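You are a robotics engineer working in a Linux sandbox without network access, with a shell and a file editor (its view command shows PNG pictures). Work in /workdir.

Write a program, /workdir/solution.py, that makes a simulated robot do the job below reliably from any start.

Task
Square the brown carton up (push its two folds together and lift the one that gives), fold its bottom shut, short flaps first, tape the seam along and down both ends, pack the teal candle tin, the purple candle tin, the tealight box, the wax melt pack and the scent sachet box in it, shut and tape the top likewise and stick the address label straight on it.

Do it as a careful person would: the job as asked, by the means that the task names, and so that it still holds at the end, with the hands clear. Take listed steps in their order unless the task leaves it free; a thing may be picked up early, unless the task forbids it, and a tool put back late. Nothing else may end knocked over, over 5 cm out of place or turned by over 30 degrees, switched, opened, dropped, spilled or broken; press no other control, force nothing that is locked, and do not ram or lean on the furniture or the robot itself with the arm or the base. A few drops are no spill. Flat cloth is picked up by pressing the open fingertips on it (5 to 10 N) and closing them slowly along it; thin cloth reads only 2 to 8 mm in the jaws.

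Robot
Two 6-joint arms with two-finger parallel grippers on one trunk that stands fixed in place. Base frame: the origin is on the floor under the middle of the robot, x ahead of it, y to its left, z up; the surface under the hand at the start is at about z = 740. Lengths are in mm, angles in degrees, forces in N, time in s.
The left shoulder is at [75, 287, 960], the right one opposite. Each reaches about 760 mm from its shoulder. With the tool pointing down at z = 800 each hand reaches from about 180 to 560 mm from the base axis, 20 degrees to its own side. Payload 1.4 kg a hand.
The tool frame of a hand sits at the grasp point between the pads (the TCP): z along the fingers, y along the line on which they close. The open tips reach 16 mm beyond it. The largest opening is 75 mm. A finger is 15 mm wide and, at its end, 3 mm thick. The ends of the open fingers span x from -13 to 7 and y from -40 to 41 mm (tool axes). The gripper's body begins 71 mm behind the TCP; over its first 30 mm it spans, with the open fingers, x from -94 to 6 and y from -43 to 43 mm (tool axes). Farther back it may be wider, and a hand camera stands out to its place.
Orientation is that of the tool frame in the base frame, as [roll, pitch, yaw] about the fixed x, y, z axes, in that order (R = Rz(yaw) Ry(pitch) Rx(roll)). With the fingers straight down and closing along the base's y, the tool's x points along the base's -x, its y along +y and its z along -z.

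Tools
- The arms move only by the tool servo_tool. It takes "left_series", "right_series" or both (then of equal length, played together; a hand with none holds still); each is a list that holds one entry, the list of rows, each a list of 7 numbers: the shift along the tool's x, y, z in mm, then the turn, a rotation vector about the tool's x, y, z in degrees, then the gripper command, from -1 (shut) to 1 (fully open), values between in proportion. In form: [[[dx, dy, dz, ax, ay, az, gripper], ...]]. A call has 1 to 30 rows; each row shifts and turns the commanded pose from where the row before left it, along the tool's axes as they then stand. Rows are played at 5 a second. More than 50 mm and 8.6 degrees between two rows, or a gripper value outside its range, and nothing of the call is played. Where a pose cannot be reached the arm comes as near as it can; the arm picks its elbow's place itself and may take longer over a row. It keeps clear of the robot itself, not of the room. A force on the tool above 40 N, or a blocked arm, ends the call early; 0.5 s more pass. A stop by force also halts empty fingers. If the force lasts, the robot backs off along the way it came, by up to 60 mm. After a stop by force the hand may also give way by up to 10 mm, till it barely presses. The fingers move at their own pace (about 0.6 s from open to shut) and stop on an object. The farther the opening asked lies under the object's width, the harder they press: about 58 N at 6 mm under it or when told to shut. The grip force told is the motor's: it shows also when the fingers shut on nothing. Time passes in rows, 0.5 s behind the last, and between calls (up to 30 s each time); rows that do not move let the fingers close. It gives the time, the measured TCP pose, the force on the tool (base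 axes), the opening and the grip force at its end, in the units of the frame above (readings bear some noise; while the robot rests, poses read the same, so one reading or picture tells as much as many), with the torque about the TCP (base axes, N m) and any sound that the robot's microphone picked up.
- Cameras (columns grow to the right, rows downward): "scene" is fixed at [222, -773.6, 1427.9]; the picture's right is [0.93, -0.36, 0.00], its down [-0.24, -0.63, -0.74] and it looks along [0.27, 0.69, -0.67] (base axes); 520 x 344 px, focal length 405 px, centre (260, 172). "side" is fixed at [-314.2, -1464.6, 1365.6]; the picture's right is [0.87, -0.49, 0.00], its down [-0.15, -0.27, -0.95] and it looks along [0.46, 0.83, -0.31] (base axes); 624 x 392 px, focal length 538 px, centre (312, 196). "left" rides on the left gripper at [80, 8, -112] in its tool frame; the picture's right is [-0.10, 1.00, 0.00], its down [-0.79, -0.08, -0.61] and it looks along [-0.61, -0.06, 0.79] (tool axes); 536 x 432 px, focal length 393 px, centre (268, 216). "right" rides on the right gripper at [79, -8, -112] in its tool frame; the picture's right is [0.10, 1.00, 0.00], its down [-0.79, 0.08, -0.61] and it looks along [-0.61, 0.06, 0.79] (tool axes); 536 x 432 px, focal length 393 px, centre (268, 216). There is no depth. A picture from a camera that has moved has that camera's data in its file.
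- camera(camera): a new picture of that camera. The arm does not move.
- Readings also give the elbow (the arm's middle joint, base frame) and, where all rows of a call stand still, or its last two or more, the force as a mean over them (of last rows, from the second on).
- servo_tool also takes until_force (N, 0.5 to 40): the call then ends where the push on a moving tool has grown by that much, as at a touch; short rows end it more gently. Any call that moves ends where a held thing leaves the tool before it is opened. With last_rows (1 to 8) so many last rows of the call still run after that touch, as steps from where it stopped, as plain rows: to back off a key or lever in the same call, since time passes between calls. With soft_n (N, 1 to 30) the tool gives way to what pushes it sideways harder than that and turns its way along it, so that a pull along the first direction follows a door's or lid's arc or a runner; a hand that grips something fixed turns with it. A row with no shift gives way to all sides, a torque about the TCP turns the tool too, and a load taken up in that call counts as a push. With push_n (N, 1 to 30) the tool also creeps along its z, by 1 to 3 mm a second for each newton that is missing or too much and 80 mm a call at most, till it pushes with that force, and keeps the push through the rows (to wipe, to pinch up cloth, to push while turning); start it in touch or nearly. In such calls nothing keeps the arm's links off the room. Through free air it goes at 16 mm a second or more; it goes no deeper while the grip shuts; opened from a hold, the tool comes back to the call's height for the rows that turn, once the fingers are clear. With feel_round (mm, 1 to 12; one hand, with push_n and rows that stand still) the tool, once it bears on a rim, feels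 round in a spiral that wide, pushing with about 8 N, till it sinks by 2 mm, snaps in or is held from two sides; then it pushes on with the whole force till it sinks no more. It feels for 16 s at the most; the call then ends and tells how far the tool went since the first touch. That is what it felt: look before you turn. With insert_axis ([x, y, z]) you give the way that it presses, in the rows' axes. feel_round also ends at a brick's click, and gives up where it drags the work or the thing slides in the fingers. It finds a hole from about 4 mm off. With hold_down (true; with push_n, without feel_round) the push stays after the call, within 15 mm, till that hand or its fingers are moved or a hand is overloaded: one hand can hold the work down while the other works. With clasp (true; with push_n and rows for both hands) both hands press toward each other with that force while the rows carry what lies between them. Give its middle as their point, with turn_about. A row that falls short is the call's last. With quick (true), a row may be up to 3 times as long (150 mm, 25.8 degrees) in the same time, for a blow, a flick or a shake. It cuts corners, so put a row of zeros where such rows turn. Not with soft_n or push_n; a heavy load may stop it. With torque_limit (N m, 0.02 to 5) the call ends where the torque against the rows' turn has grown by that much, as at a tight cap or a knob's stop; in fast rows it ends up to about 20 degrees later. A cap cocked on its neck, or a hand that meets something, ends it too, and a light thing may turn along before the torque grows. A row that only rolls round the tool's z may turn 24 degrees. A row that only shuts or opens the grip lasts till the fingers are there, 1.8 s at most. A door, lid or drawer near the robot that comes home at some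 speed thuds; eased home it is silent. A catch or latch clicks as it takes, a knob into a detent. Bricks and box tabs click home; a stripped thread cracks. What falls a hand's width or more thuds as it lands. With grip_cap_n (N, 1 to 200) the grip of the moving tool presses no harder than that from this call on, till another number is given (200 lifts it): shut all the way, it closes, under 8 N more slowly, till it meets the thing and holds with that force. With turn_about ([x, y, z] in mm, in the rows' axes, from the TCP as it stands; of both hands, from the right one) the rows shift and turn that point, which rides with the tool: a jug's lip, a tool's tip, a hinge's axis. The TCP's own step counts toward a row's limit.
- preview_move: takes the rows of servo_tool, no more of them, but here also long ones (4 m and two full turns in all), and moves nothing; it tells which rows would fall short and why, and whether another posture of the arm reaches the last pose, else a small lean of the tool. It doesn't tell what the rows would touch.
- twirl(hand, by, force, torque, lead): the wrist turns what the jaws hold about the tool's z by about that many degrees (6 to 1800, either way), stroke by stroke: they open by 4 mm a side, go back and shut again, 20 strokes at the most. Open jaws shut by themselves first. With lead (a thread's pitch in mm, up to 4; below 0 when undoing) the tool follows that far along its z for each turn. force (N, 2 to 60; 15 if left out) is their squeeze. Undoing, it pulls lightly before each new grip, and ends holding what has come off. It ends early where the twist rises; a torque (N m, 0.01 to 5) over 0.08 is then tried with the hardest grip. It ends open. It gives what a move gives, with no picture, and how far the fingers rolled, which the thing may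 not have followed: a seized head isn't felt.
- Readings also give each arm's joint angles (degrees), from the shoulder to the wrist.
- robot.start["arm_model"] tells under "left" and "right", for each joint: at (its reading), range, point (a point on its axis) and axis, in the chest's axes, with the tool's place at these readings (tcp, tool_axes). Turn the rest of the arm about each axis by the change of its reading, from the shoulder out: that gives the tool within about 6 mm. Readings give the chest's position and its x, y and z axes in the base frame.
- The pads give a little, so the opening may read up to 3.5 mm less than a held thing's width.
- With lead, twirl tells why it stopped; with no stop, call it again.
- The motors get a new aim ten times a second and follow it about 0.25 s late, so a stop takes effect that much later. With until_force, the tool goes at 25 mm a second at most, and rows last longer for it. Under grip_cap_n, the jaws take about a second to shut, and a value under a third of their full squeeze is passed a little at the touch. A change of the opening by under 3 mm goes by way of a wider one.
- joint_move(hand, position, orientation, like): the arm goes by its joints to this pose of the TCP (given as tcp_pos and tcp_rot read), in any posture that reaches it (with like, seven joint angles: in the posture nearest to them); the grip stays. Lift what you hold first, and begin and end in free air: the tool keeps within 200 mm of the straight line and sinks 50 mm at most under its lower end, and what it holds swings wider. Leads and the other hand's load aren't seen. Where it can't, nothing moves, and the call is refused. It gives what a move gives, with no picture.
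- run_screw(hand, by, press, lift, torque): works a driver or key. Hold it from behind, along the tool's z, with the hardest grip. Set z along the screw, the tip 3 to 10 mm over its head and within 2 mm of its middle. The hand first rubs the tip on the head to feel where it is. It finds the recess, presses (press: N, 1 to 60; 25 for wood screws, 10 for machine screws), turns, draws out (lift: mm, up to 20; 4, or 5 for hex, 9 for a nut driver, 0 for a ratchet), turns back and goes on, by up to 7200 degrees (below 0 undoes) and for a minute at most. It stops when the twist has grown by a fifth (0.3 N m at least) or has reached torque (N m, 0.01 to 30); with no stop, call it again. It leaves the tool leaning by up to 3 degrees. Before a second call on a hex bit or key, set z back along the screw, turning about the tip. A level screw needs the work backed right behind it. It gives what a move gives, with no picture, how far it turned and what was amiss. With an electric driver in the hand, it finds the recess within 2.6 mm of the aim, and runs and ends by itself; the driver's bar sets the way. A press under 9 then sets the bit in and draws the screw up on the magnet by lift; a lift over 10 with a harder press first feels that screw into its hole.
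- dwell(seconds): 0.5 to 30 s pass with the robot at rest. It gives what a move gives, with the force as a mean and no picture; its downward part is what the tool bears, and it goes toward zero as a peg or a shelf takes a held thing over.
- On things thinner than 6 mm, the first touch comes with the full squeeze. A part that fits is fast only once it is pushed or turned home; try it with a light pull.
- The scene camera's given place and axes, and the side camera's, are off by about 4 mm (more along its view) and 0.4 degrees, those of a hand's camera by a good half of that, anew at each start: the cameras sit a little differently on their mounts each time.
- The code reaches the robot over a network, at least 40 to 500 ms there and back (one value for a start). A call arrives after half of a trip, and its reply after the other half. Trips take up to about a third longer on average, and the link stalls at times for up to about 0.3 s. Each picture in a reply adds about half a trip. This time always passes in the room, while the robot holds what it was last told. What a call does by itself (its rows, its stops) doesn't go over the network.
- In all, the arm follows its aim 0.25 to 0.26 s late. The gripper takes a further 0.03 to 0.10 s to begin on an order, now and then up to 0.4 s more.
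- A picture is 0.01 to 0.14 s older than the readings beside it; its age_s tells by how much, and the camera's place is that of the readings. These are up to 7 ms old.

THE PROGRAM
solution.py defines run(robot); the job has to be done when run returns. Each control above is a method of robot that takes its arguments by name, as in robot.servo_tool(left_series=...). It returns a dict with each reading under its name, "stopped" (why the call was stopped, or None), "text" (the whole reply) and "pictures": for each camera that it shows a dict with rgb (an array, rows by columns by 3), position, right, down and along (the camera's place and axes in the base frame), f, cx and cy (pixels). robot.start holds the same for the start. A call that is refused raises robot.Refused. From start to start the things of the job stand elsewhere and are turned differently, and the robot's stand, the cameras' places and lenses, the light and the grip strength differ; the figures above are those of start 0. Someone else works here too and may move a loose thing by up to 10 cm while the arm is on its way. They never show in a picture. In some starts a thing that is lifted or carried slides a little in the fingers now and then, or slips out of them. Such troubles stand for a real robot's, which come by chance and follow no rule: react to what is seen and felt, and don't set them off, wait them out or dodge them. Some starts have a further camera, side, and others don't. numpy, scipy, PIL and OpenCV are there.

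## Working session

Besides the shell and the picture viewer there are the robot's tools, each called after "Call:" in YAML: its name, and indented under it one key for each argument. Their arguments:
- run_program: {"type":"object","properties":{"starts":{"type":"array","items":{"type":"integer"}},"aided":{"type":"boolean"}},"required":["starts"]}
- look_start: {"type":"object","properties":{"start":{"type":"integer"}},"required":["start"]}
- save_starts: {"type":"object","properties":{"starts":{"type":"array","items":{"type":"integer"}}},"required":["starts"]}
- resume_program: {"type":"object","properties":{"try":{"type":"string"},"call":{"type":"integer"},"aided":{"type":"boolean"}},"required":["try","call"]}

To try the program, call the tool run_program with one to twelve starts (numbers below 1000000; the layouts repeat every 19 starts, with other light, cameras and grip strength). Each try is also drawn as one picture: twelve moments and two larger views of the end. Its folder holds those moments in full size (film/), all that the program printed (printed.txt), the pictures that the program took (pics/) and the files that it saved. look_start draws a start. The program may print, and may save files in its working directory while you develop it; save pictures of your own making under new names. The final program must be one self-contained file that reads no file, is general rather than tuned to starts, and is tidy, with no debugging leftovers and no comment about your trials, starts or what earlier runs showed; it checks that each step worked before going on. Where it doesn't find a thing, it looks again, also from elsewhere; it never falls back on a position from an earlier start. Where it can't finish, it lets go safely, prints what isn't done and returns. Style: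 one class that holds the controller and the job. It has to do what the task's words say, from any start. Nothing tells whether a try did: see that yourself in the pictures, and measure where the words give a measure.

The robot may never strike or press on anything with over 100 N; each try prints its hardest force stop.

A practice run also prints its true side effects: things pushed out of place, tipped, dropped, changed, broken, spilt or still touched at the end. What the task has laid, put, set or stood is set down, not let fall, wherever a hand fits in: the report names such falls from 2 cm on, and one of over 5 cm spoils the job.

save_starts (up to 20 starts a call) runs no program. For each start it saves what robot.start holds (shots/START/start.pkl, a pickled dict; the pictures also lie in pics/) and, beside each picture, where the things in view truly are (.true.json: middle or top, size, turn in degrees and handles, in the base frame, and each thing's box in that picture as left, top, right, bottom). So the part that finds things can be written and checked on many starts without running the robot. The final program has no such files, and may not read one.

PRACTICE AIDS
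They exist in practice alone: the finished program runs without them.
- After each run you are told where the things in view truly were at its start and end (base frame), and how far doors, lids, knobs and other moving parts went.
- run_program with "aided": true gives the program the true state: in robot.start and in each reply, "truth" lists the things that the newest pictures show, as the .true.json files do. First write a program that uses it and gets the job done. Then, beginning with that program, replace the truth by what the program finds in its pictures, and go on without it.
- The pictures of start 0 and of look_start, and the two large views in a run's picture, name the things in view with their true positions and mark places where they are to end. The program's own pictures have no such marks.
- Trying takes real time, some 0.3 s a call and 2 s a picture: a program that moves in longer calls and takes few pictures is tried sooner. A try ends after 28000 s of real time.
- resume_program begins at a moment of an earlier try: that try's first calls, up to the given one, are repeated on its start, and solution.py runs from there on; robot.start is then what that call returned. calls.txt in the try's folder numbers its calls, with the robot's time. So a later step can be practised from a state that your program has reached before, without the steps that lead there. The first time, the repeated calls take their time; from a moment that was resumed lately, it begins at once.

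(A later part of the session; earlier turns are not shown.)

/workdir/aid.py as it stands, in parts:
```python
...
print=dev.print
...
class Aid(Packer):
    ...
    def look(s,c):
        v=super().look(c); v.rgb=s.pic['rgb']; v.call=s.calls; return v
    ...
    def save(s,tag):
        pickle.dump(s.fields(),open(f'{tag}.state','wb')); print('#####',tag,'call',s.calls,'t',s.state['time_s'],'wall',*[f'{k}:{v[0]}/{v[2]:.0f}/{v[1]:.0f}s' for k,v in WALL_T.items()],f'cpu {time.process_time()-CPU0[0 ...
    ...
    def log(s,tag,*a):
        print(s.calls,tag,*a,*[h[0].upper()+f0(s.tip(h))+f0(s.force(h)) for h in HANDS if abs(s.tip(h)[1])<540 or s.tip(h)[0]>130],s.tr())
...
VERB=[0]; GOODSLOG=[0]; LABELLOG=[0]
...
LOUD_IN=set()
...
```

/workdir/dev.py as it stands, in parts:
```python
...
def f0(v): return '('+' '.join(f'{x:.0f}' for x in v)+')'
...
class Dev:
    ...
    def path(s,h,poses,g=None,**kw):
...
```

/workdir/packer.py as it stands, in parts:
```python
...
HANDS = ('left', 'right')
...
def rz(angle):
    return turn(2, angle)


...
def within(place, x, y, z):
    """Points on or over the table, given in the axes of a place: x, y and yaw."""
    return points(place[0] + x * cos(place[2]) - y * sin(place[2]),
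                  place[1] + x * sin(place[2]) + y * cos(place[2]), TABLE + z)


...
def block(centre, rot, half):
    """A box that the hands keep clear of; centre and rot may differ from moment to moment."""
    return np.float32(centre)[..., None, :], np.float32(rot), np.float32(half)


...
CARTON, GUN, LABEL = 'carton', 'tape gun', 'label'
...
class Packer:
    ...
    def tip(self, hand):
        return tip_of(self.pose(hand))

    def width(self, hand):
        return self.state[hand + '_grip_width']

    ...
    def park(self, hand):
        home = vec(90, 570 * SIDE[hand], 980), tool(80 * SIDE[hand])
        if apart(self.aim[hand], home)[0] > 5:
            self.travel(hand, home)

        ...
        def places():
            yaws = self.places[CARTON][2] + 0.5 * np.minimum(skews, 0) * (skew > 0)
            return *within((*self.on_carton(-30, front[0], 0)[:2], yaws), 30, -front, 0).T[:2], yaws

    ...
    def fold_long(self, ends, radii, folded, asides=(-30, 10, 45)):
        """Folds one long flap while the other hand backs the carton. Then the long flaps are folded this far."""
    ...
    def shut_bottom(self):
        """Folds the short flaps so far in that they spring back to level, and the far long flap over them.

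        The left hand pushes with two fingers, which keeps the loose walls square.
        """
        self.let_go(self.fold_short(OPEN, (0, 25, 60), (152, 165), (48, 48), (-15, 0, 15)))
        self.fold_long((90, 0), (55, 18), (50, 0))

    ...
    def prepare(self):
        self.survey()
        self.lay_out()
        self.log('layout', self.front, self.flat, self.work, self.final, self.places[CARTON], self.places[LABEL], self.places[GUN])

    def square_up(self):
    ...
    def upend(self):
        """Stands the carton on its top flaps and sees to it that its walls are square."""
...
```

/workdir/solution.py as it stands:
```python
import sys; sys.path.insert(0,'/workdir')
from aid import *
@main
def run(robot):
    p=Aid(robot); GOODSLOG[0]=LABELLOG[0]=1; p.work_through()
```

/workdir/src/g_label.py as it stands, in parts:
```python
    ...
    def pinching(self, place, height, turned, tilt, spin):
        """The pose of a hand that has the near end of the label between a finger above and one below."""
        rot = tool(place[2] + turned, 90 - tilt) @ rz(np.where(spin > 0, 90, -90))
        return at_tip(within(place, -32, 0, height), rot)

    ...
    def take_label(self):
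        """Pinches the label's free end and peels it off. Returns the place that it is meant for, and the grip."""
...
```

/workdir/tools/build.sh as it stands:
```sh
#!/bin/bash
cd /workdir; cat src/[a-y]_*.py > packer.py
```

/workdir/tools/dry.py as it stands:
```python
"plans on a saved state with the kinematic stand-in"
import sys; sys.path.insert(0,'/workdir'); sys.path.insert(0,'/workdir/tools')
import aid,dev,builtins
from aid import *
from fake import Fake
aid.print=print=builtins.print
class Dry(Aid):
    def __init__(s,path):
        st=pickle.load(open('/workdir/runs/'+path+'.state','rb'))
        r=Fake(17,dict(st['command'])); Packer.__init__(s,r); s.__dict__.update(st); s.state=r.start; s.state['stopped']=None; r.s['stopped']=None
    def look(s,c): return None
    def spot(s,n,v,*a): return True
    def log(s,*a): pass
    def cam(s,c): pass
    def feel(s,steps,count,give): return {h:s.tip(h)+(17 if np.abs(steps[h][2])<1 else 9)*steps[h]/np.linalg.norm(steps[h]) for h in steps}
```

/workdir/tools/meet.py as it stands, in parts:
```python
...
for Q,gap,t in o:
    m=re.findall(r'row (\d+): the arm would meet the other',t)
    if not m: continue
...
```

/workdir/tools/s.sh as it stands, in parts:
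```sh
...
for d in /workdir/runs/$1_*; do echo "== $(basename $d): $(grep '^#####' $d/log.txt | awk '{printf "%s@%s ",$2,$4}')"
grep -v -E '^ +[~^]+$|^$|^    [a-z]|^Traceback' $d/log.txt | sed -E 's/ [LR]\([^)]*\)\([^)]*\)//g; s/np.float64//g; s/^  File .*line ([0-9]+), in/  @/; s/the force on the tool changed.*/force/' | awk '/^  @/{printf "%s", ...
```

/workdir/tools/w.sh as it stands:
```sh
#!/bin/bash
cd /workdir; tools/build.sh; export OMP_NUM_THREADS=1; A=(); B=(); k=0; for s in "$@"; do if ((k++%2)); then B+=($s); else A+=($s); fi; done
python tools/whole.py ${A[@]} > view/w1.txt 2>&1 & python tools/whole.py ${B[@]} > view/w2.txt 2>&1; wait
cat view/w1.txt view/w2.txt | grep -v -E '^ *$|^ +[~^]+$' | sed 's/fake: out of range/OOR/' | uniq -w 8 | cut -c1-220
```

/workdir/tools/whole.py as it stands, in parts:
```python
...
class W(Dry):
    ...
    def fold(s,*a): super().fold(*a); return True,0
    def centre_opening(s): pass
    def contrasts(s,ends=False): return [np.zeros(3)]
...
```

```bash
cd /workdir; sed -i 's/    def centre_opening(s): pass/    def centre_opening(s): pass\n    def sight_label(s): return np.zeros(3)/' tools/whole.py; tools/w.sh 3 1 10 11 14 15 | uniq | head -40; sed -n '/def hold_aside/,/def tape_up/p' src/f_carton.py; grep -h "plan hold_aside" runs/104_*/log.txt | cut -c1-80
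```

```text
The job is done.
3 flat [ 310. -320.  -95.] work [ 405. -200.  -63.] final [ 425. -235.  -67.] 33s
   opening:0.35 |square stand_up:-0.49 
     left slack 12@8 q[ 58.  40.  53.  35.  94. -22.]; solid 104 table ball -35 moment 1; touched 21 0 ball -41 moment 5; gap 23@7
 |upend folding:0.37 |far |shut |tape |upright |teal |purple carrying:0.49 |tealight |wax |scent folding:0.54 |end
The job is done.
10 flat [ 410. -220.  -78.] work [ 400. -160.  -56.] final [ 435. -200.  -64.] 29s
   |square stand_up:0.41 stand_up:0.41 stand_up:0.41 |upend folding:0.31 |far |shut |tape |upright |teal |purple |tealight carrying:0.27 |wax |scent |end
The job is done.
14 flat [ 385. -320.  -98.] work [ 409. -215.  -65.] final [ 425. -235.  -65.] 26s
   carrying:0.52 |square |upend folding:0.38 |far |shut |tape |upright |goods |near2 |shut2 hold_aside:0.53 |tape2 |laid |label |gun
The job is done.
1 flat [ 385. -260.  -95.] work [ 401. -185.  -59.] final [ 431. -235.  -64.] 30s
   |square stand_up:0.25 |upend folding:0.39 |far |shut |tape |upright |goods |near2 |shut2 hold_aside:-0.17 
     left slack 12@0 q[37. 63. 53. 20. 47.  6.]; solid 64 label ball -17 moment 0; touched 20 carton ball -42 moment 0; gap 19@5
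     right slack 5@12 q[ 55.  -4. 155. -45. 125. -21.]; solid 10 table ball -63 moment 12; touched 72 carton ball -10 moment 12; gap 19@5
 |tape2 |laid |label |gun
The job is done.
11 flat [ 360. -220.  -95.] work [ 400. -160.  -56.] final [ 435. -200.  -64.] 27s
   |square stand_up:0.09 
     left slack 12@0 q[ 84.  22. 148. -65. 123. -69.]; solid 103 purple candle tin ball -10 moment 1; touched 23 0 ball -41 moment 5; gap -23@7
 |upend folding:0.42 |far |shut |tape |upright |goods |near2 |shut2 hold_aside:0.41 |tape2 |laid |label |gun
The job is done.
15 flat [ 385. -300.  -98.] work [ 412. -230.  -65.] final [ 425. -228.  -62.] 22s
   |square |upend folding:0.21 |far |shut |tape |upright |goods |near2 |shut2 hold_aside:0.36 |tape2 |laid |label |gun
    def hold_aside(self, down):
        """Takes the left hand out of the gun's way, to press on the carton beside the seam."""
        path = [self.taping(*row) for row in filled(TAPING, 2)]

        def make(along, *stance):
            pos, rot = at_tip(self.on_carton(along, 60, 3 + np.zeros(len(path))), tool(*stance))
            return {'left': (pos, rot), 'right': tuple(np.array(parts) + 0 * like for parts, like
                                                       in zip(zip(*path), (pos, rot)))}

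        numbers, _ = self.plan(make, [(-85, -20, 50), (-110, -35, 30), (0, 25, 60), (-75, -30, 10)],
                               self.obstacles(CARTON), self.blocks[CARTON], 0)
        aside = spelled(make, numbers)['left'][0]
        back = -rz(self.places[CARTON][2])[:, 0]
        self.move('left', down, shifted(down, 22 * UP + 5 * back), shifted(down, 42 * UP + 30 * back), step=10)
        self.gather({'left': shifted(aside, 30 * UP)})
        self.move('left', aside, pushing('left', aside, -12 * UP), pushing('left', aside, -25 * UP), step=8)
        return aside

    def tape_up(self):
315 plan hold_aside 0.91 [-24. -17.  17. -75.] 0.5s
753 plan hold_aside -0.61 [-30. -23.  31. -34.] 1.4s
409 plan hold_aside 1.00 [ -5. -32.  34. -44.] 0.5s
828 plan hold_aside -0.00 [-32. -31.  43. -49.] 1.4s
262 plan hold_aside 0.38 [ -4. -13.  23. -72.] 1.5s
811 plan hold_aside 0.56 [-76. -32.  30. -46.] 1.4s
340 plan hold_aside 1.00 [-34. -27.  31. -40.] 0.4s
842 plan hold_aside 0.45 [-55. -32.  34. -40.] 1.3s
278 plan hold_aside 0.52 [-30. -49.  47. -47.] 1.7s
713 plan hold_aside 0.47 [-77. -41.  39. -50.] 1.3s
366 plan hold_aside 1.00 [-78. -30.  29. -48.] 0.4s
891 plan hold_aside 0.70 [-85. -29.  34. -51.] 1.3s
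427 plan hold_aside 1.00 [-44. -27.  30. -42.] 0.4s
852 plan hold_aside 0.64 [-64. -32.  34. -41.] 1.1s
354 plan hold_aside 0.83 [-28. -16.  24. -67.] 1.6s
789 plan hold_aside 0.58 [-54. -34.  37. -43.] 1.2s
259 plan hold_aside 0.99 [-35. -33.  30. -44.] 0.5s
701 plan hold_aside 0.48 [-67. -36.  36. -45.] 1.3s
281 plan hold_aside 0.99 [-35. -30.  42. -49.] 0.4s
823 plan hold_aside 0.70 [-80. -38.  39. -44.] 1.2s
```

```bash
cd /workdir; for s in 19 20 23 24 25 26 27 28 30 31; do echo "== $s"; grep -E '!!|STOP|trouble|^packer|Error|sound.*thud|FAILED|opened (False|None)|#####' runs/104_start$s/log.txt | sed -E 's/ [LR]\([^)]*\)\([^)]*\)//g; s/ C\(.*//; s/\(row [0-9]+: //; s/the arm would meet //; s/ \(1 is at the shoulder\)//; s/; short by/ by/; s/ mm and/,/; s/ degrees\)//; s/ call [0-9]+ t .*//; s/Traceback.*//; s/##### /#/; s/  +/ /g' | cut -c1-90 | tr '\n' '|' | sed -E 's/\|#/ #/g'; echo; done
```

```text
== 19
#survey|154 opened False 5.3 #square #upend #far #shut #tape|364 spot carton FAILED #upright #teal #purple|469 spot tealight box FAILED #tealight|546 spot wax melt pack FAILED #wax|600 spot scent sachet box FAILED #scent #near2 #shut2 #tape2 #laid #label #gun|
== 20
#survey|129 opened None 5.3|164 opened None 4.3 #square #upend #far #shut #tape #upright #teal #purple #tealight #wax #scent #near2 #shut2 #tape2 #laid #label #gun|
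== 23
#survey #square #upend #far #shut #tape #upright #teal| STOP 409 stopped in row 3 (right hand): the held thing left the tool; the commanded pose |412 spot purple candle tin FAILED #purple #tealight #wax|591 spot scent sachet box FAILED #scent|666 trouble |packer.Failed: a long flap could not be folded|672 spot carton FAILED #near2 #shut2|753 spot carton FAILED| !! 845 right row 1 the arm can't take that pose from this posture by 0.0, 3.0 degr  #tape2 #laid #label #gun|
== 24
#survey #square #upend #far #shut #tape|406 spot carton FAILED|455 spot carton FAILED|488 spot carton FAILED #upright #teal #purple #tealight #wax|700 spot scent sachet box FAILED #scent #near2 #shut2 #tape2 #laid #label #gun|
== 25
#survey #square #upend #far #shut #tape #upright #teal #purple #tealight #wax|555 spot scent sachet box FAILED #scent #near2 #shut2 #tape2 #laid|800 trouble |packer.Failed: the label is askew|818 trouble |packer.Failed: the label is askew|836 trouble |packer.Failed: the label is askew|
== 26
#survey|160 opened False 5.3|169 opened None 6.6 #square #upend|269 spot carton FAILED #far #shut #tape #upright #teal #purple| STOP 596 stopped in row 7 (right hand): the force on the tool changed by as much as was a #tealight|629 spot wax melt pack FAILED|643 spot wax melt pack FAILED #wax|719 spot scent sachet box FAILED #scent #near2|796 spot carton FAILED|805 spot carton FAILED #shut2 #tape2|978 spot label FAILED #laid|992 trouble |packer.Failed: the label is not on the carton|997 trouble |packer.Failed: the label is not on the carton|1002 trouble |packer.Failed: the label is not on the carton|
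== 27
#survey|134 opened False 5.3|142 opened None 6.6|206 opened False 4.3|214 opened None 5.6 #square #upend #far #shut #tape #upright #teal #purple| STOP 630 stopped in row 7 (right hand): the force on the tool changed by as much as was a #tealight #wax #scent #near2|774 spot carton FAILED #shut2 #tape2| STOP 908 stopped in row 4 (left hand): the force on the tool passed its limit at 40 N (th #laid #label #gun|
== 28
#survey #square #upend #far #shut #tape #upright #teal #purple|541 spot tealight box FAILED #tealight #wax|644 spot scent sachet box FAILED #scent #near2 #shut2 #tape2 #laid #label #gun|
== 30
#survey #square #upend #far #shut #tape #upright #teal #purple|444 spot tealight box FAILED| STOP 464 stopped in row 7 (right hand): the force on the tool changed by as much as was a #tealight #wax|548 spot scent sachet box FAILED #scent #near2 #shut2 #tape2 #laid #label #gun|
== 31
#survey|53 spot carton FAILED #square #upend #far|196 trouble |packer.Failed: a long flap could not be folded #shut #tape #upright #teal #purple #tealight|586 spot wax melt pack FAILED #wax|667 spot scent sachet box FAILED #scent #near2 #shut2 #tape2 #laid #label #gun|
```

```bash
cd /workdir; grep -E 'STOP 908' runs/104_start27/log.txt | cut -c1-300; sed -i 's/within(place, -32, 0, height)/within(place, -34, 0, height)/' src/g_label.py; cat > tools/x1.py <<'E'
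import sys; sys.path.insert(0,'/workdir')
from aid import *
@main
def run(robot):
    p=Aid(robot); LABELLOG[0]=1
    lab=[t for t in robot.start['truth'] if t['name']=='address label']
    p.prepare()
    if p.places[LABEL][0]<480 and p.front<190:
        p.square_up(); p.save('square'); LOUD_IN.add('stand_up'); p.upend(); p.save('upend'); p.shut_bottom(); p.save('far'); p.fold_long((0, 90), (-6, 55), 50); p.save('shut'); return
    for h in HANDS: p.park(h)
    p.top=103; p.places[CARTON]=p.final.copy(); p.blocks[CARTON]=[block(within(p.final,0,0,0),rz(p.final[2]),(103,78,10))]
    VERB[0]=1
    place,grip=p.take_label()
    p.log('lifted',p.width('left'))
    p.look('left'); cv2.imwrite('hand.jpg',p.pic['rgb'][::-1,::-1,::-1])
    A=p.T['address label']; print('label',A['centre'],A['yaw'],A.get('tilt'),'tip',f0(p.tip('left')), 'dist',np.linalg.norm(p.tip('left')-A['centre']).round(1))
E
tools/build.sh; cp tools/x1.py solution.py
```

```text
  STOP 908 stopped in row 4 (left hand): the force on the tool passed its limit at 40 N (the readings are from after the stop); the commanded pose is now the measured one
```

Call:
run_program:
  starts: [21,22,40,41,26,27,19,25,31,33,35,37]
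  aided: true

```text
start 21: the program ran to its end; ended at 540 s after 286 calls; force stops 0; side effects: none; picture: runs/105_start21/film.png
truly, at the start (base frame, mm): brown carton middle [323.0, -225.0, 742.0], turned -90.0 degrees; candle tin middle [361.0, 0.0, 759.0], turned -98.0 degrees; brown carton inside top [278.0, -225.0, 818.0], turned -90.0 degrees; candle tin middle [392.0, 83.0, 759.0], turned 67.0 degrees; tealight box middle [497.0, -110.0, 758.0], turned -101.0 degrees; wax melt pack middle [379.0, 208.0, 752.0], turned -154.0 degrees; scent sachet box middle [230.0, 93.0, 751.0], turned 160.0 degrees; address label middle [466.0, 10.0, 815.0], turned -90.0 degrees; label feeder middle [499.0, 10.0, 777.0], turned -90.0 degrees; brown carton left wall middle [323.0, -195.0, 748.0], turned to 2.0 degrees (shut 90.0, open 0.0); brown carton left bottom flap middle [238.0, -195.0, 748.0], turned to 0.0 degrees (shut 90.0, open 0.0); brown carton front bottom flap middle [234.0, -225.0, 742.0], turned to 0.0 degrees (shut 90.0, open 0.0); brown carton left top flap middle [408.0, -195.0, 748.0], turned to 0.0 degrees (shut 90.0, open 0.0); brown carton front top flap middle [412.0, -225.0, 742.0], turned to 0.0 degrees (shut 90.0, open 0.0); brown carton back wall middle [323.0, -375.0, 751.0], turned to 178.0 degrees (shut 90.0, open 0.0); brown carton back bottom flap middle [234.0, -375.0, 751.0], turned to 0.0 degrees (shut 90.0, open 0.0)
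truly, at the end (base frame, mm): brown carton middle [355.0, -288.0, 866.0], turned -57.0 degrees; candle tin middle [324.0, 127.0, 759.0], turned -79.0 degrees; brown carton inside top [420.0, -246.0, 911.0], turned -57.0 degrees; candle tin middle [423.0, 124.0, 759.0], turned 72.0 degrees; tealight box middle [238.0, -15.0, 758.0], turned -84.0 degrees; wax melt pack middle [379.0, 208.0, 752.0], turned -154.0 degrees; scent sachet box middle [230.0, 93.0, 751.0], turned 160.0 degrees; address label middle [466.0, 10.0, 815.0], turned -90.0 degrees; brown carton front bottom flap middle [381.0, -272.0, 940.0], turned to 53.0 degrees (shut 90.0, open 0.0); brown carton back bottom flap middle [462.0, -226.0, 940.0], turned to 52.8 degrees (shut 90.0, open 0.0); brown carton left bottom flap middle [382.0, -192.0, 912.0], turned to 91.5 degrees (shut 90.0, open 0.0); brown carton back wall middle [487.0, -209.0, 866.0], turned to 92.4 degrees (shut 90.0, open 0.0); brown carton right bottom flap middle [461.0, -306.0, 906.0], turned to 100.2 degrees (shut 90.0, open 0.0); brown carton left wall middle [363.0, -159.0, 866.0], turned to 87.6 degrees (shut 90.0, open 0.0); brown carton right wall middle [480.0, -338.0, 866.0], turned to 87.6 degrees (shut 90.0, open 0.0); brown carton front top flap middle [356.0, -288.0, 778.0], turned to 1.8 degrees (shut 90.0, open 0.0)
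truly, parts that move: brown carton left wall turns from 90 (shut) to 0 (open) degrees: 2 at the start, 2 to 135 on the way, 87.6 at the end; brown carton left bottom flap turns from 90 (shut) to 0 (open) degrees: 0 at the start, 0 to 150.8 on the way, 91.5 at the end; brown carton front bottom flap turns from 90 (shut) to 0 (open) degrees: 0 at the start, 0 to 90.4 on the way, 53 at the end; brown carton left top flap turns from 90 (shut) to 0 (open) degrees: 0 at the start, 0 to 16.7 on the way, 5.1 at the end; brown carton front top flap turns from 90 (shut) to 0 (open) degrees: 0 at the start, -1.1 to 1.8 on the way, 1.8 at the end; brown carton back wall turns from 90 (shut) to 0 (open) degrees: 178 at the start, 45 to 178 on the way, 92.4 at the end; brown carton back bottom flap turns from 90 (shut) to 0 (open) degrees: 0 at the start, -14.4 to 90.5 on the way, 52.8 at the end; brown carton back top flap turns from 90 (shut) to 0 (open) degrees: 0 at the start, -10.9 to 2.6 on the way, 2.6 at the end

start 22: the program ran to its end; ended at 495 s after 243 calls; force stops 0; side effects: none; picture: runs/105_start22/film.png
truly, at the start (base frame, mm): candle tin middle [203.0, 81.0, 759.0], turned -15.0 degrees; brown carton inside top [292.0, -186.0, 818.0], turned -103.0 degrees; candle tin middle [323.0, 153.0, 759.0], turned 108.0 degrees; tealight box middle [321.0, 30.0, 758.0], turned 119.0 degrees; wax melt pack middle [260.0, 268.0, 752.0], turned -99.0 degrees; scent sachet box middle [470.0, 159.0, 751.0], turned -96.0 degrees; address label middle [408.0, 43.0, 815.0], turned -88.0 degrees; brown carton left bottom flap middle [260.0, -148.0, 748.0], turned to 0.0 degrees (shut 90.0, open 0.0); brown carton left wall middle [342.0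, -167.0, 748.0], turned to 2.0 degrees (shut 90.0, open 0.0); brown carton front bottom flap middle [249.0, -176.0, 742.0], turned to 0.0 degrees (shut 90.0, open 0.0); brown carton left top flap middle [425.0, -187.0, 748.0], turned to 0.0 degrees (shut 90.0, open 0.0); brown carton front top flap middle [422.0, -217.0, 742.0], turned to 0.0 degrees (shut 90.0, open 0.0); brown carton back bottom flap middle [214.0, -322.0, 751.0], turned to 0.0 degrees (shut 90.0, open 0.0); brown carton back wall middle [301.0, -342.0, 751.0], turned to 178.0 degrees (shut 90.0, open 0.0); brown carton right bottom flap middle [211.0, -352.0, 744.0], turned to -0.0 degrees (shut 90.0, open 0.0); brown carton right wall middle [294.0, -372.0, 744.0], turned to 2.0 degrees (shut 90.0, open 0.0)
truly, at the end (base frame, mm): brown carton middle [333.0, -230.0, 866.0], turned -58.0 degrees; candle tin middle [203.0, 81.0, 759.0], turned -15.0 degrees; brown carton inside top [398.0, -189.0, 911.0], turned -58.0 degrees; candle tin middle [323.0, 153.0, 759.0], turned 108.0 degrees; tealight box middle [327.0, 74.0, 758.0], turned 93.0 degrees; wax melt pack middle [260.0, 268.0, 752.0], turned -99.0 degrees; address label middle [415.0, 97.0, 815.0], turned -110.0 degrees; brown carton back bottom flap middle [440.0, -171.0, 940.0], turned to 53.0 degrees (shut 90.0, open 0.0); brown carton front bottom flap middle [356.0, -215.0, 943.0], turned to 46.6 degrees (shut 90.0, open 0.0); brown carton left bottom flap middle [362.0, -134.0, 908.0], turned to 97.4 degrees (shut 90.0, open 0.0); brown carton back wall middle [466.0, -154.0, 866.0], turned to 92.6 degrees (shut 90.0, open 0.0); brown carton right bottom flap middle [437.0, -250.0, 910.0], turned to 95.2 degrees (shut 90.0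, open 0.0); brown carton left wall middle [343.0, -101.0, 866.0], turned to 87.4 degrees (shut 90.0, open 0.0); brown carton right wall middle [456.0, -283.0, 866.0], turned to 87.4 degrees (shut 90.0, open 0.0); brown carton back top flap middle [465.0, -155.0, 778.0], turned to 1.5 degrees (shut 90.0, open 0.0); brown carton front top flap middle [334.0, -229.0, 778.0], turned to 1.8 degrees (shut 90.0, open 0.0)
truly, parts that move: brown carton left bottom flap turns from 90 (shut) to 0 (open) degrees: 0 at the start, 0 to 160.5 on the way, 97.4 at the end; brown carton left wall turns from 90 (shut) to 0 (open) degrees: 2 at the start, 2 to 135 on the way, 87.4 at the end; brown carton front bottom flap turns from 90 (shut) to 0 (open) degrees: 0 at the start, -0.5 to 80.5 on the way, 46.6 at the end; brown carton left top flap turns from 90 (shut) to 0 (open) degrees: 0 at the start, 0 to 0 on the way, 0 at the end; brown carton front top flap turns from 90 (shut) to 0 (open) degrees: 0 at the start, 0 to 2.5 on the way, 1.8 at the end; brown carton back bottom flap turns from 90 (shut) to 0 (open) degrees: 0 at the start, -13.6 to 90.5 on the way, 53 at the end; brown carton back wall turns from 90 (shut) to 0 (open) degrees: 178 at the start, 45 to 178 on the way, 92.6 at the end; brown carton right bottom flap turns from 90 (shut) to 0 (open) degrees: -0 at the start, -0 to 156.6 on the way, 95.2 at the end

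start 40: the program ran to its end; ended at 323 s after 182 calls; force stops 1, the hardest at 44 N; side effects: none; picture: runs/105_start40/film.png
truly, at the start (base frame, mm): brown carton middle [323.0, -225.0, 742.0], turned -90.0 degrees; candle tin middle [361.0, 0.0, 759.0], turned -98.0 degrees; brown carton inside top [278.0, -225.0, 818.0], turned -90.0 degrees; candle tin middle [392.0, 83.0, 759.0], turned 67.0 degrees; tealight box middle [497.0, -110.0, 758.0], turned -101.0 degrees; wax melt pack middle [379.0, 208.0, 752.0], turned -154.0 degrees; scent sachet box middle [230.0, 93.0, 751.0], turned 160.0 degrees; address label middle [466.0, 10.0, 815.0], turned -90.0 degrees; brown carton left wall middle [323.0, -195.0, 748.0], turned to 2.0 degrees (shut 90.0, open 0.0); brown carton left bottom flap middle [238.0, -195.0, 748.0], turned to 0.0 degrees (shut 90.0, open 0.0); brown carton front bottom flap middle [234.0, -225.0, 742.0], turned to 0.0 degrees (shut 90.0, open 0.0); brown carton left top flap middle [408.0, -195.0, 748.0], turned to 0.0 degrees (shut 90.0, open 0.0); brown carton front top flap middle [412.0, -225.0, 742.0], turned to 0.0 degrees (shut 90.0, open 0.0); brown carton back wall middle [323.0, -375.0, 751.0], turned to 178.0 degrees (shut 90.0, open 0.0); brown carton back bottom flap middle [234.0, -375.0, 751.0], turned to 0.0 degrees (shut 90.0, open 0.0); brown carton back top flap middle [412.0, -375.0, 751.0], turned to 0.0 degrees (shut 90.0, open 0.0)
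truly, at the end (base frame, mm): candle tin middle [309.0, 100.0, 759.0], turned -146.0 degrees; brown carton inside top [286.0, -182.0, 818.0], turned -89.0 degrees; candle tin middle [392.0, 83.0, 759.0], turned 67.0 degrees; tealight box middle [276.0, -15.0, 758.0], turned -109.0 degrees; wax melt pack middle [379.0, 208.0, 752.0], turned -154.0 degrees; scent sachet box middle [230.0, 93.0, 751.0], turned 160.0 degrees; address label middle [466.0, 10.0, 815.0], turned -90.0 degrees; brown carton right bottom flap middle [249.0, -341.0, 796.0], turned to 0.0 degrees (shut 90.0, open 0.0); brown carton back bottom flap middle [244.0, -288.0, 852.0], turned to 0.0 degrees (shut 90.0, open 0.0); red tape gun middle [357.0, -626.0, 769.0], turned 10.0 degrees; brown carton right wall middle [334.0, -340.0, 796.0], turned to 45.4 degrees (shut 90.0, open 0.0); brown carton back wall middle [333.0, -286.0, 852.0], turned to 134.6 degrees (shut 90.0, open 0.0); brown carton right top flap middle [418.0, -339.0, 796.0], turned to 0.0 degrees (shut 90.0, open 0.0); brown carton back top flap middle [421.0, -285.0, 852.0], turned to 0.0 degrees (shut 90.0, open 0.0)
truly, parts that move: brown carton left wall turns from 90 (shut) to 0 (open) degrees: 2 at the start, 2 to 94.7 on the way, 45.4 at the end; brown carton left bottom flap turns from 90 (shut) to 0 (open) degrees: 0 at the start, 0 to 0 on the way, 0 at the end; brown carton front bottom flap turns from 90 (shut) to 0 (open) degrees: 0 at the start, 0 to 0.1 on the way, 0.1 at the end; brown carton left top flap turns from 90 (shut) to 0 (open) degrees: 0 at the start, 0 to 0 on the way, 0 at the end; brown carton front top flap turns from 90 (shut) to 0 (open) degrees: 0 at the start, 0 to 0.8 on the way, 0.8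 at the end; brown carton back wall turns from 90 (shut) to 0 (open) degrees: 178 at the start, 85.3 to 178 on the way, 134.6 at the end; brown carton back bottom flap turns from 90 (shut) to 0 (open) degrees: 0 at the start, 0 to 0 on the way, 0 at the end; brown carton back top flap turns from 90 (shut) to 0 (open) degrees: 0 at the start, 0 to 0 on the way, 0 at the end
EXC

start 41: the program ran to its end; ended at 682 s after 354 calls; force stops 1, the hardest at 43 N; side effects: none; picture: runs/105_start41/film.png
truly, at the start (base frame, mm): brown carton middle [335.0, -197.0, 742.0], turned -103.0 degrees; candle tin middle [203.0, 81.0, 759.0], turned -15.0 degrees; brown carton inside top [292.0, -186.0, 818.0], turned -103.0 degrees; candle tin middle [323.0, 153.0, 759.0], turned 108.0 degrees; tealight box middle [321.0, 30.0, 758.0], turned 119.0 degrees; wax melt pack middle [260.0, 268.0, 752.0], turned -99.0 degrees; scent sachet box middle [470.0, 159.0, 751.0], turned -96.0 degrees; address label middle [408.0, 43.0, 815.0], turned -88.0 degrees; brown carton left wall middle [342.0, -167.0, 748.0], turned to 2.0 degrees (shut 90.0, open 0.0); brown carton left top flap middle [425.0, -187.0, 748.0], turned to 0.0 degrees (shut 90.0, open 0.0); brown carton front top flap middle [422.0, -217.0, 742.0], turned to 0.0 degrees (shut 90.0, open 0.0); brown carton left bottom flap middle [260.0, -148.0, 748.0], turned to 0.0 degrees (shut 90.0, open 0.0); brown carton front bottom flap middle [249.0, -176.0, 742.0], turned to 0.0 degrees (shut 90.0, open 0.0); label feeder middle [441.0, 44.0, 777.0], turned -88.0 degrees; brown carton back wall middle [301.0, -342.0, 751.0], turned to 178.0 degrees (shut 90.0, open 0.0); brown carton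 back top flap middle [387.0, -363.0, 751.0], turned to 0.0 degrees (shut 90.0, open 0.0)
truly, at the end (base frame, mm): brown carton middle [354.0, -238.0, 866.0], turned -61.0 degrees; candle tin middle [203.0, 81.0, 759.0], turned -15.0 degrees; brown carton inside top [421.0, -201.0, 911.0], turned -61.0 degrees; candle tin middle [268.0, 173.0, 759.0], turned 111.0 degrees; tealight box middle [320.0, 61.0, 758.0], turned 93.0 degrees; wax melt pack middle [260.0, 268.0, 752.0], turned -99.0 degrees; scent sachet box middle [482.0, 179.0, 751.0], turned -101.0 degrees; address label middle [422.0, 101.0, 815.0], turned -106.0 degrees; brown carton back bottom flap middle [464.0, -183.0, 940.0], turned to 53.1 degrees (shut 90.0, open 0.0); brown carton front bottom flap middle [379.0, -224.0, 943.0], turned to 48.3 degrees (shut 90.0, open 0.0); brown carton left bottom flap middle [388.0, -144.0, 910.0], turned to 95.2 degrees (shut 90.0, open 0.0); brown carton back wall middle [491.0, -168.0, 866.0], turned to 92.0 degrees (shut 90.0, open 0.0); brown carton left wall middle [371.0, -110.0, 866.0], turned to 88.0 degrees (shut 90.0, open 0.0); brown carton right bottom flap middle [457.0, -263.0, 910.0], turned to 95.1 degrees (shut 90.0, open 0.0); brown carton right wall middle [474.0, -297.0, 866.0], turned to 88.0 degrees (shut 90.0, open 0.0); brown carton back top flap middle [490.0, -169.0, 778.0], turned to 1.4 degrees (shut 90.0, open 0.0)
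truly, parts that move: brown carton left wall turns from 90 (shut) to 0 (open) degrees: 2 at the start, 2 to 135 on the way, 88 at the end; brown carton left top flap turns from 90 (shut) to 0 (open) degrees: 0 at the start, 0 to 2 on the way, 1.2 at the end; brown carton front top flap turns from 90 (shut) to 0 (open) degrees: 0 at the start, 0 to 2.5 on the way, 1.5 at the end; brown carton left bottom flap turns from 90 (shut) to 0 (open) degrees: 0 at the start, -3.7 to 156.8 on the way, 95.2 at the end; brown carton front bottom flap turns from 90 (shut) to 0 (open) degrees: 0 at the start, 0 to 83.5 on the way, 48.3 at the end; brown carton back wall turns from 90 (shut) to 0 (open) degrees: 178 at the start, 45 to 178 on the way, 92 at the end; brown carton back top flap turns from 90 (shut) to 0 (open) degrees: 0 at the start, 0 to 4.8 on the way, 1.4 at the end; brown carton right bottom flap turns from 90 (shut) to 0 (open) degrees: -0 at the start, -8.7 to 156.5 on the way, 95.1 at the end

start 26: the program ran to its end; ended at 141 s after 55 calls; force stops 0; side effects: pk label feed is still touched; pk label is still touched; picture: runs/105_start26/film.png
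truly, at the start (base frame, mm): brown carton middle [504.0, -257.0, 742.0], turned -72.0 degrees; candle tin middle [579.0, 43.0, 759.0], turned 100.0 degrees; brown carton inside top [461.0, -271.0, 818.0], turned -72.0 degrees; candle tin middle [469.0, 71.0, 759.0], turned -118.0 degrees; tealight box middle [492.0, -45.0, 758.0], turned -58.0 degrees; wax melt pack middle [751.0, 139.0, 752.0], turned -56.0 degrees; scent sachet box middle [617.0, 195.0, 751.0], turned -44.0 degrees; address label middle [691.0, -37.0, 815.0], turned -66.0 degrees; brown carton left bottom flap middle [413.0, -255.0, 748.0], turned to 0.0 degrees (shut 90.0, open 0.0); brown carton front bottom flap middle [419.0, -285.0, 742.0], turned to 0.0 degrees (shut 90.0, open 0.0); brown carton left wall middle [494.0, -228.0, 748.0], turned to 2.0 degrees (shut 90.0, open 0.0); brown carton back bottom flap middle [466.0, -427.0, 751.0], turned to 0.0 degrees (shut 90.0, open 0.0); brown carton right bottom flap middle [479.0, -455.0, 744.0], turned to -0.0 degrees (shut 90.0, open 0.0); brown carton back wall middle [551.0, -399.0, 751.0], turned to 178.0 degrees (shut 90.0, open 0.0); brown carton left top flap middle [575.0, -202.0, 748.0], turned to 0.0 degrees (shut 90.0, open 0.0); brown carton right wall middle [560.0, -428.0, 744.0], turned to 2.0 degrees (shut 90.0, open 0.0)
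truly, at the end (base frame, mm): candle tin middle [579.0, 43.0, 759.0], turned 100.0 degrees; brown carton inside top [461.0, -271.0, 818.0], turned -72.0 degrees; candle tin middle [469.0, 71.0, 759.0], turned -118.0 degrees; tealight box middle [492.0, -45.0, 758.0], turned -58.0 degrees; wax melt pack middle [751.0, 139.0, 752.0], turned -56.0 degrees; scent sachet box middle [617.0, 195.0, 751.0], turned -44.0 degrees; address label middle [643.0, -42.0, 838.0], turned -68.0 degrees; label feeder middle [666.0, -26.0, 793.0], turned -68.0 degrees; brown carton left top flap middle [575.0, -202.0, 748.0], turned to 0.0 degrees (shut 90.0, open 0.0); brown carton left wall middle [494.0, -228.0, 748.0], turned to 2.0 degrees (shut 90.0, open 0.0); brown carton left bottom flap middle [413.0, -255.0, 748.0], turned to 0.0 degrees (shut 90.0, open 0.0); brown carton front bottom flap middle [419.0, -285.0, 742.0], turned to 0.0 degrees (shut 90.0, open 0.0); brown carton back top flap middle [635.0, -371.0, 751.0], turned to 0.0 degrees (shut 90.0, open 0.0); brown carton back wall middle [551.0, -399.0, 751.0], turned to 178.0 degrees (shut 90.0, open 0.0); wooden lid middle [938.0, 120.0, 819.0], turned -96.0 degrees; candle middle [938.0, 120.0, 780.0], turned -96.0 degrees
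truly, parts that move: brown carton left bottom flap turns from 90 (shut) to 0 (open) degrees: 0 at the start, 0 to 0 on the way, 0 at the end; brown carton front bottom flap turns from 90 (shut) to 0 (open) degrees: 0 at the start, 0 to 0 on the way, 0 at the end; brown carton left wall turns from 90 (shut) to 0 (open) degrees: 2 at the start, 2 to 2 on the way, 2 at the end; brown carton back bottom flap turns from 90 (shut) to 0 (open) degrees: 0 at the start, 0 to 0 on the way, 0 at the end; brown carton right bottom flap turns from 90 (shut) to 0 (open) degrees: -0 at the start, -0 to -0 on the way, -0 at the end; brown carton back wall turns from 90 (shut) to 0 (open) degrees: 178 at the start, 178 to 178 on the way, 178 at the end; brown carton left top flap turns from 90 (shut) to 0 (open) degrees: 0 at the start, 0 to 0 on the way, 0 at the end; brown carton right wall turns from 90 (shut) to 0 (open) degrees: 2 at the start, 2 to 2 on the way, 2 at the end

start 27: the program ran to its end; ended at 98 s after 45 calls; force stops 0; side effects: pk label is still touched; picture: runs/105_start27/film.png
truly, at the start (base frame, mm): brown carton middle [474.0, -159.0, 742.0], turned -96.0 degrees; candle tin middle [335.0, 19.0, 759.0], turned 11.0 degrees; brown carton inside top [429.0, -154.0, 818.0], turned -96.0 degrees; candle tin middle [444.0, 324.0, 759.0], turned 39.0 degrees; tealight box middle [452.0, 130.0, 758.0], turned -43.0 degrees; wax melt pack middle [630.0, 242.0, 752.0], turned -130.0 degrees; scent sachet box middle [510.0, 219.0, 751.0], turned -8.0 degrees; address label middle [600.0, 90.0, 815.0], turned -116.0 degrees; brown carton left bottom flap middle [392.0, -120.0, 748.0], turned to 0.0 degrees (shut 90.0, open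 0.0); brown carton front bottom flap middle [385.0, -149.0, 742.0], turned to 0.0 degrees (shut 90.0, open 0.0); brown carton left wall middle [477.0, -129.0, 748.0], turned to 2.0 degrees (shut 90.0, open 0.0); brown carton back bottom flap middle [369.0, -298.0, 751.0], turned to 0.0 degrees (shut 90.0, open 0.0); brown carton right bottom flap middle [369.0, -329.0, 744.0], turned to -0.0 degrees (shut 90.0, open 0.0); brown carton back wall middle [457.0, -308.0, 751.0], turned to 178.0 degrees (shut 90.0, open 0.0); brown carton left top flap middle [561.0, -138.0, 748.0], turned to 0.0 degrees (shut 90.0, open 0.0); brown carton right wall middle [454.0, -338.0, 744.0], turned to 2.0 degrees (shut 90.0, open 0.0)
truly, at the end (base frame, mm): candle tin middle [335.0, 19.0, 759.0], turned 11.0 degrees; brown carton inside top [429.0, -154.0, 818.0], turned -96.0 degrees; candle tin middle [444.0, 324.0, 759.0], turned 39.0 degrees; tealight box middle [452.0, 130.0, 758.0], turned -43.0 degrees; wax melt pack middle [630.0, 242.0, 752.0], turned -130.0 degrees; scent sachet box middle [510.0, 219.0, 751.0], turned -8.0 degrees; address label middle [557.0, 112.0, 868.0], turned -116.0 degrees; label feeder middle [630.0, 76.0, 777.0], turned -116.0 degrees; brown carton left wall middle [477.0, -129.0, 748.0], turned to 2.0 degrees (shut 90.0, open 0.0); brown carton left top flap middle [561.0, -138.0, 748.0], turned to 0.0 degrees (shut 90.0, open 0.0); brown carton left bottom flap middle [392.0, -120.0, 748.0], turned to 0.0 degrees (shut 90.0, open 0.0); wooden lid middle [838.0, 220.0, 819.0], turned -96.0 degrees; brown carton front bottom flap middle [385.0, -149.0, 742.0], turned to 0.0 degrees (shut 90.0, open 0.0); candle middle [838.0, 220.0, 780.0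], turned -96.0 degrees; wooden lid middle [863.0, 315.0, 819.0], turned -82.0 degrees; candle middle [863.0, 315.0, 780.0], turned -82.0 degrees
truly, parts that move: brown carton left bottom flap turns from 90 (shut) to 0 (open) degrees: 0 at the start, 0 to 0 on the way, 0 at the end; brown carton front bottom flap turns from 90 (shut) to 0 (open) degrees: 0 at the start, 0 to 0 on the way, 0 at the end; brown carton left wall turns from 90 (shut) to 0 (open) degrees: 2 at the start, 2 to 2 on the way, 2 at the end; brown carton back bottom flap turns from 90 (shut) to 0 (open) degrees: 0 at the start, 0 to 0 on the way, 0 at the end; brown carton right bottom flap turns from 90 (shut) to 0 (open) degrees: -0 at the start, -0 to -0 on the way, -0 at the end; brown carton back wall turns from 90 (shut) to 0 (open) degrees: 178 at the start, 178 to 178 on the way, 178 at the end; brown carton left top flap turns from 90 (shut) to 0 (open) degrees: 0 at the start, 0 to 0 on the way, 0 at the end; brown carton right wall turns from 90 (shut) to 0 (open) degrees: 2 at the start, 2 to 2 on the way, 2 at the end

start 19: the program ran to its end; ended at 103 s after 45 calls; force stops 0; side effects: pk label is still touched; picture: runs/105_start19/film.png
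truly, at the start (base frame, mm): brown carton middle [471.0, -198.0, 742.0], turned -90.0 degrees; candle tin middle [322.0, 179.0, 759.0], turned 124.0 degrees; brown carton inside top [427.0, -198.0, 818.0], turned -90.0 degrees; candle tin middle [620.0, -54.0, 759.0], turned -35.0 degrees; tealight box middle [451.0, 22.0, 758.0], turned 11.0 degrees; wax melt pack middle [431.0, 267.0, 752.0], turned -58.0 degrees; scent sachet box middle [311.0, -8.0, 751.0], turned -95.0 degrees; address label middle [563.0, 68.0, 815.0], turned -92.0 degrees; brown carton left bottom flap middle [386.0, -168.0, 748.0], turned to 0.0 degrees (shut 90.0, open 0.0); brown carton front bottom flap middle [382.0, -198.0, 742.0], turned to 0.0 degrees (shut 90.0, open 0.0); brown carton back bottom flap middle [383.0, -348.0, 751.0], turned to 0.0 degrees (shut 90.0, open 0.0); brown carton left wall middle [471.0, -168.0, 748.0], turned to 2.0 degrees (shut 90.0, open 0.0); brown carton right bottom flap middle [387.0, -378.0, 744.0], turned to -0.0 degrees (shut 90.0, open 0.0); brown carton back wall middle [472.0, -348.0, 751.0], turned to 178.0 degrees (shut 90.0, open 0.0); brown carton right wall middle [472.0, -378.0, 744.0], turned to 2.0 degrees (shut 90.0, open 0.0); brown carton left top flap middle [556.0, -167.0, 748.0], turned to 0.0 degrees (shut 90.0, open 0.0)
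truly, at the end (base frame, mm): candle tin middle [322.0, 179.0, 759.0], turned 124.0 degrees; brown carton inside top [427.0, -198.0, 818.0], turned -90.0 degrees; candle tin middle [620.0, -54.0, 759.0], turned -35.0 degrees; tealight box middle [451.0, 22.0, 758.0], turned 11.0 degrees; wax melt pack middle [431.0, 267.0, 752.0], turned -58.0 degrees; scent sachet box middle [311.0, -8.0, 751.0], turned -95.0 degrees; address label middle [514.0, 71.0, 869.0], turned -93.0 degrees; label feeder middle [596.0, 67.0, 777.0], turned -92.0 degrees; brown carton left wall middle [471.0, -168.0, 748.0], turned to 2.0 degrees (shut 90.0, open 0.0); brown carton left top flap middle [556.0, -167.0, 748.0], turned to 0.0 degrees (shut 90.0, open 0.0); brown carton left bottom flap middle [386.0, -168.0, 748.0], turned to 0.0 degrees (shut 90.0, open 0.0); brown carton front top flap middle [560.0, -197.0, 742.0], turned to 0.0 degrees (shut 90.0, open 0.0); brown carton front bottom flap middle [382.0, -198.0, 742.0], turned to 0.0 degrees (shut 90.0, open 0.0); wooden lid middle [838.0, 170.0, 819.0], turned -96.0 degrees; candle middle [838.0, 170.0, 780.0], turned -96.0 degrees; brown carton right bottom flap middle [387.0, -378.0, 744.0], turned to -0.0 degrees (shut 90.0, open 0.0)
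truly, parts that move: brown carton left bottom flap turns from 90 (shut) to 0 (open) degrees: 0 at the start, 0 to 0 on the way, 0 at the end; brown carton front bottom flap turns from 90 (shut) to 0 (open) degrees: 0 at the start, 0 to 0 on the way, 0 at the end; brown carton back bottom flap turns from 90 (shut) to 0 (open) degrees: 0 at the start, 0 to 0 on the way, 0 at the end; brown carton left wall turns from 90 (shut) to 0 (open) degrees: 2 at the start, 2 to 2 on the way, 2 at the end; brown carton right bottom flap turns from 90 (shut) to 0 (open) degrees: -0 at the start, -0 to -0 on the way, -0 at the end; brown carton back wall turns from 90 (shut) to 0 (open) degrees: 178 at the start, 178 to 178 on the way, 178 at the end; brown carton right wall turns from 90 (shut) to 0 (open) degrees: 2 at the start, 2 to 2 on the way, 2 at the end; brown carton left top flap turns from 90 (shut) to 0 (open) degrees: 0 at the start, 0 to 0 on the way, 0 at the end

start 25: the program ran to its end; ended at 89 s after 44 calls; force stops 0; side effects: pk label is still touched; picture: runs/105_start25/film.png
truly, at the start (base frame, mm): brown carton middle [358.0, -112.0, 742.0], turned -81.0 degrees; candle tin middle [275.0, 85.0, 759.0], turned -64.0 degrees; brown carton inside top [314.0, -119.0, 818.0], turned -81.0 degrees; candle tin middle [392.0, 316.0, 759.0], turned 105.0 degrees; tealight box middle [418.0, 120.0, 758.0], turned -86.0 degrees; wax melt pack middle [321.0, 178.0, 752.0], turned 166.0 degrees; scent sachet box middle [493.0, 246.0, 751.0], turned 130.0 degrees; address label middle [575.0, 28.0, 815.0], turned -72.0 degrees; brown carton left bottom flap middle [270.0, -95.0, 748.0], turned to 0.0 degrees (shut 90.0, open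 0.0); brown carton front bottom flap middle [270.0, -125.0, 742.0], turned to 0.0 degrees (shut 90.0, open 0.0); brown carton left wall middle [354.0, -82.0, 748.0], turned to 2.0 degrees (shut 90.0, open 0.0); brown carton left top flap middle [438.0, -69.0, 748.0], turned to 0.0 degrees (shut 90.0, open 0.0); brown carton front top flap middle [446.0, -99.0, 742.0], turned to 0.0 degrees (shut 90.0, open 0.0); brown carton back bottom flap middle [293.0, -273.0, 751.0], turned to 0.0 degrees (shut 90.0, open 0.0); brown carton back wall middle [381.0, -260.0, 751.0], turned to 178.0 degrees (shut 90.0, open 0.0); label feeder middle [606.0, 38.0, 777.0], turned -72.0 degrees
truly, at the end (base frame, mm): candle tin middle [275.0, 85.0, 759.0], turned -64.0 degrees; brown carton inside top [314.0, -119.0, 818.0], turned -81.0 degrees; candle tin middle [392.0, 316.0, 759.0], turned 105.0 degrees; tealight box middle [418.0, 120.0, 758.0], turned -86.0 degrees; wax melt pack middle [321.0, 178.0, 752.0], turned 166.0 degrees; scent sachet box middle [493.0, 246.0, 751.0], turned 130.0 degrees; address label middle [529.0, 9.0, 865.0], turned -73.0 degrees; brown carton left top flap middle [438.0, -69.0, 748.0], turned to 0.0 degrees (shut 90.0, open 0.0); label feeder middle [606.0, 38.0, 777.0], turned -72.0 degrees; brown carton front top flap middle [446.0, -99.0, 742.0], turned to 0.0 degrees (shut 90.0, open 0.0); brown carton left wall middle [354.0, -82.0, 748.0], turned to 2.0 degrees (shut 90.0, open 0.0); brown carton left bottom flap middle [270.0, -95.0, 748.0], turned to 0.0 degrees (shut 90.0, open 0.0); brown carton back top flap middle [468.0, -247.0, 751.0], turned to 0.0 degrees (shut 90.0, open 0.0); brown carton front bottom flap middle [270.0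, -125.0, 742.0], turned to 0.0 degrees (shut 90.0, open 0.0); brown carton back wall middle [381.0, -260.0, 751.0], turned to 178.0 degrees (shut 90.0, open 0.0); brown carton right top flap middle [469.0, -277.0, 744.0], turned to -0.0 degrees (shut 90.0, open 0.0)
truly, parts that move: brown carton left bottom flap turns from 90 (shut) to 0 (open) degrees: 0 at the start, 0 to 0 on the way, 0 at the end; brown carton front bottom flap turns from 90 (shut) to 0 (open) degrees: 0 at the start, 0 to 0 on the way, 0 at the end; brown carton left wall turns from 90 (shut) to 0 (open) degrees: 2 at the start, 2 to 2 on the way, 2 at the end; brown carton left top flap turns from 90 (shut) to 0 (open) degrees: 0 at the start, 0 to 0 on the way, 0 at the end; brown carton front top flap turns from 90 (shut) to 0 (open) degrees: 0 at the start, 0 to 0 on the way, 0 at the end; brown carton back bottom flap turns from 90 (shut) to 0 (open) degrees: 0 at the start, 0 to 0 on the way, 0 at the end; brown carton back wall turns from 90 (shut) to 0 (open) degrees: 178 at the start, 178 to 178 on the way, 178 at the end; brown carton right bottom flap turns from 90 (shut) to 0 (open) degrees: -0 at the start, -0 to -0 on the way, -0 at the end

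start 31: the program ran to its end; ended at 103 s after 44 calls; force stops 0; side effects: pk label is still touched; picture: runs/105_start31/film.png
truly, at the start (base frame, mm): brown carton middle [433.0, -73.0, 742.0], turned -102.0 degrees; candle tin middle [444.0, 102.0, 759.0], turned 40.0 degrees; brown carton inside top [390.0, -63.0, 818.0], turned -102.0 degrees; candle tin middle [323.0, 332.0, 759.0], turned -118.0 degrees; tealight box middle [436.0, 209.0, 758.0], turned 96.0 degrees; wax melt pack middle [335.0, 241.0, 752.0], turned 2.0 degrees; scent sachet box middle [550.0, 281.0, 751.0], turned -16.0 degrees; address label middle [592.0, 104.0, 815.0], turned -90.0 degrees; brown carton front bottom flap middle [346.0, -54.0, 742.0], turned to 0.0 degrees (shut 90.0, open 0.0); brown carton left bottom flap middle [356.0, -25.0, 748.0], turned to 0.0 degrees (shut 90.0, open 0.0); brown carton back bottom flap middle [315.0, -200.0, 751.0], turned to 0.0 degrees (shut 90.0, open 0.0); brown carton right bottom flap middle [312.0, -231.0, 744.0], turned to -0.0 degrees (shut 90.0, open 0.0); brown carton left wall middle [439.0, -43.0, 748.0], turned to 2.0 degrees (shut 90.0, open 0.0); brown carton back wall middle [401.0, -219.0, 751.0], turned to 178.0 degrees (shut 90.0, open 0.0); brown carton right wall middle [395.0, -249.0, 744.0], turned to 2.0 degrees (shut 90.0, open 0.0); brown carton left top flap middle [523.0, -61.0, 748.0], turned to 0.0 degrees (shut 90.0, open 0.0)
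truly, at the end (base frame, mm): brown carton middle [433.0, -73.0, 742.0], turned -102.0 degrees; candle tin middle [444.0, 102.0, 759.0], turned 40.0 degrees; brown carton inside top [390.0, -63.0, 818.0], turned -102.0 degrees; candle tin middle [323.0, 332.0, 759.0], turned -118.0 degrees; tealight box middle [436.0, 209.0, 758.0], turned 96.0 degrees; wax melt pack middle [335.0, 241.0, 752.0], turned 2.0 degrees; scent sachet box middle [550.0, 281.0, 751.0], turned -16.0 degrees; address label middle [542.0, 105.0, 867.0], turned -90.0 degrees; label feeder middle [625.0, 104.0, 777.0], turned -90.0 degrees; brown carton left wall middle [439.0, -43.0, 748.0], turned to 2.0 degrees (shut 90.0, open 0.0); brown carton left top flap middle [523.0, -61.0, 748.0], turned to 0.0 degrees (shut 90.0, open 0.0); brown carton left bottom flap middle [356.0, -25.0, 748.0], turned to 0.0 degrees (shut 90.0, open 0.0); brown carton front top flap middle [520.0, -92.0, 742.0], turned to 0.0 degrees (shut 90.0, open 0.0); brown carton front bottom flap middle [346.0, -54.0, 742.0], turned to 0.0 degrees (shut 90.0, open 0.0); brown carton back wall middle [401.0, -219.0, 751.0], turned to 178.0 degrees (shut 90.0, open 0.0); brown carton back top flap middle [488.0, -238.0, 751.0], turned to 0.0 degrees (shut 90.0, open 0.0)
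truly, parts that move: brown carton front bottom flap turns from 90 (shut) to 0 (open) degrees: 0 at the start, 0 to 0 on the way, 0 at the end; brown carton left bottom flap turns from 90 (shut) to 0 (open) degrees: 0 at the start, 0 to 0 on the way, 0 at the end; brown carton back bottom flap turns from 90 (shut) to 0 (open) degrees: 0 at the start, 0 to 0 on the way, 0 at the end; brown carton right bottom flap turns from 90 (shut) to 0 (open) degrees: -0 at the start, -0 to -0 on the way, -0 at the end; brown carton left wall turns from 90 (shut) to 0 (open) degrees: 2 at the start, 2 to 2 on the way, 2 at the end; brown carton back wall turns from 90 (shut) to 0 (open) degrees: 178 at the start, 178 to 178 on the way, 178 at the end; brown carton right wall turns from 90 (shut) to 0 (open) degrees: 2 at the start, 2 to 2 on the way, 2 at the end; brown carton left top flap turns from 90 (shut) to 0 (open) degrees: 0 at the start, 0 to 0 on the way, 0 at the end

start 33: the program ran to its end; ended at 93 s after 44 calls; force stops 0; side effects: pk label is still touched; picture: runs/105_start33/film.png
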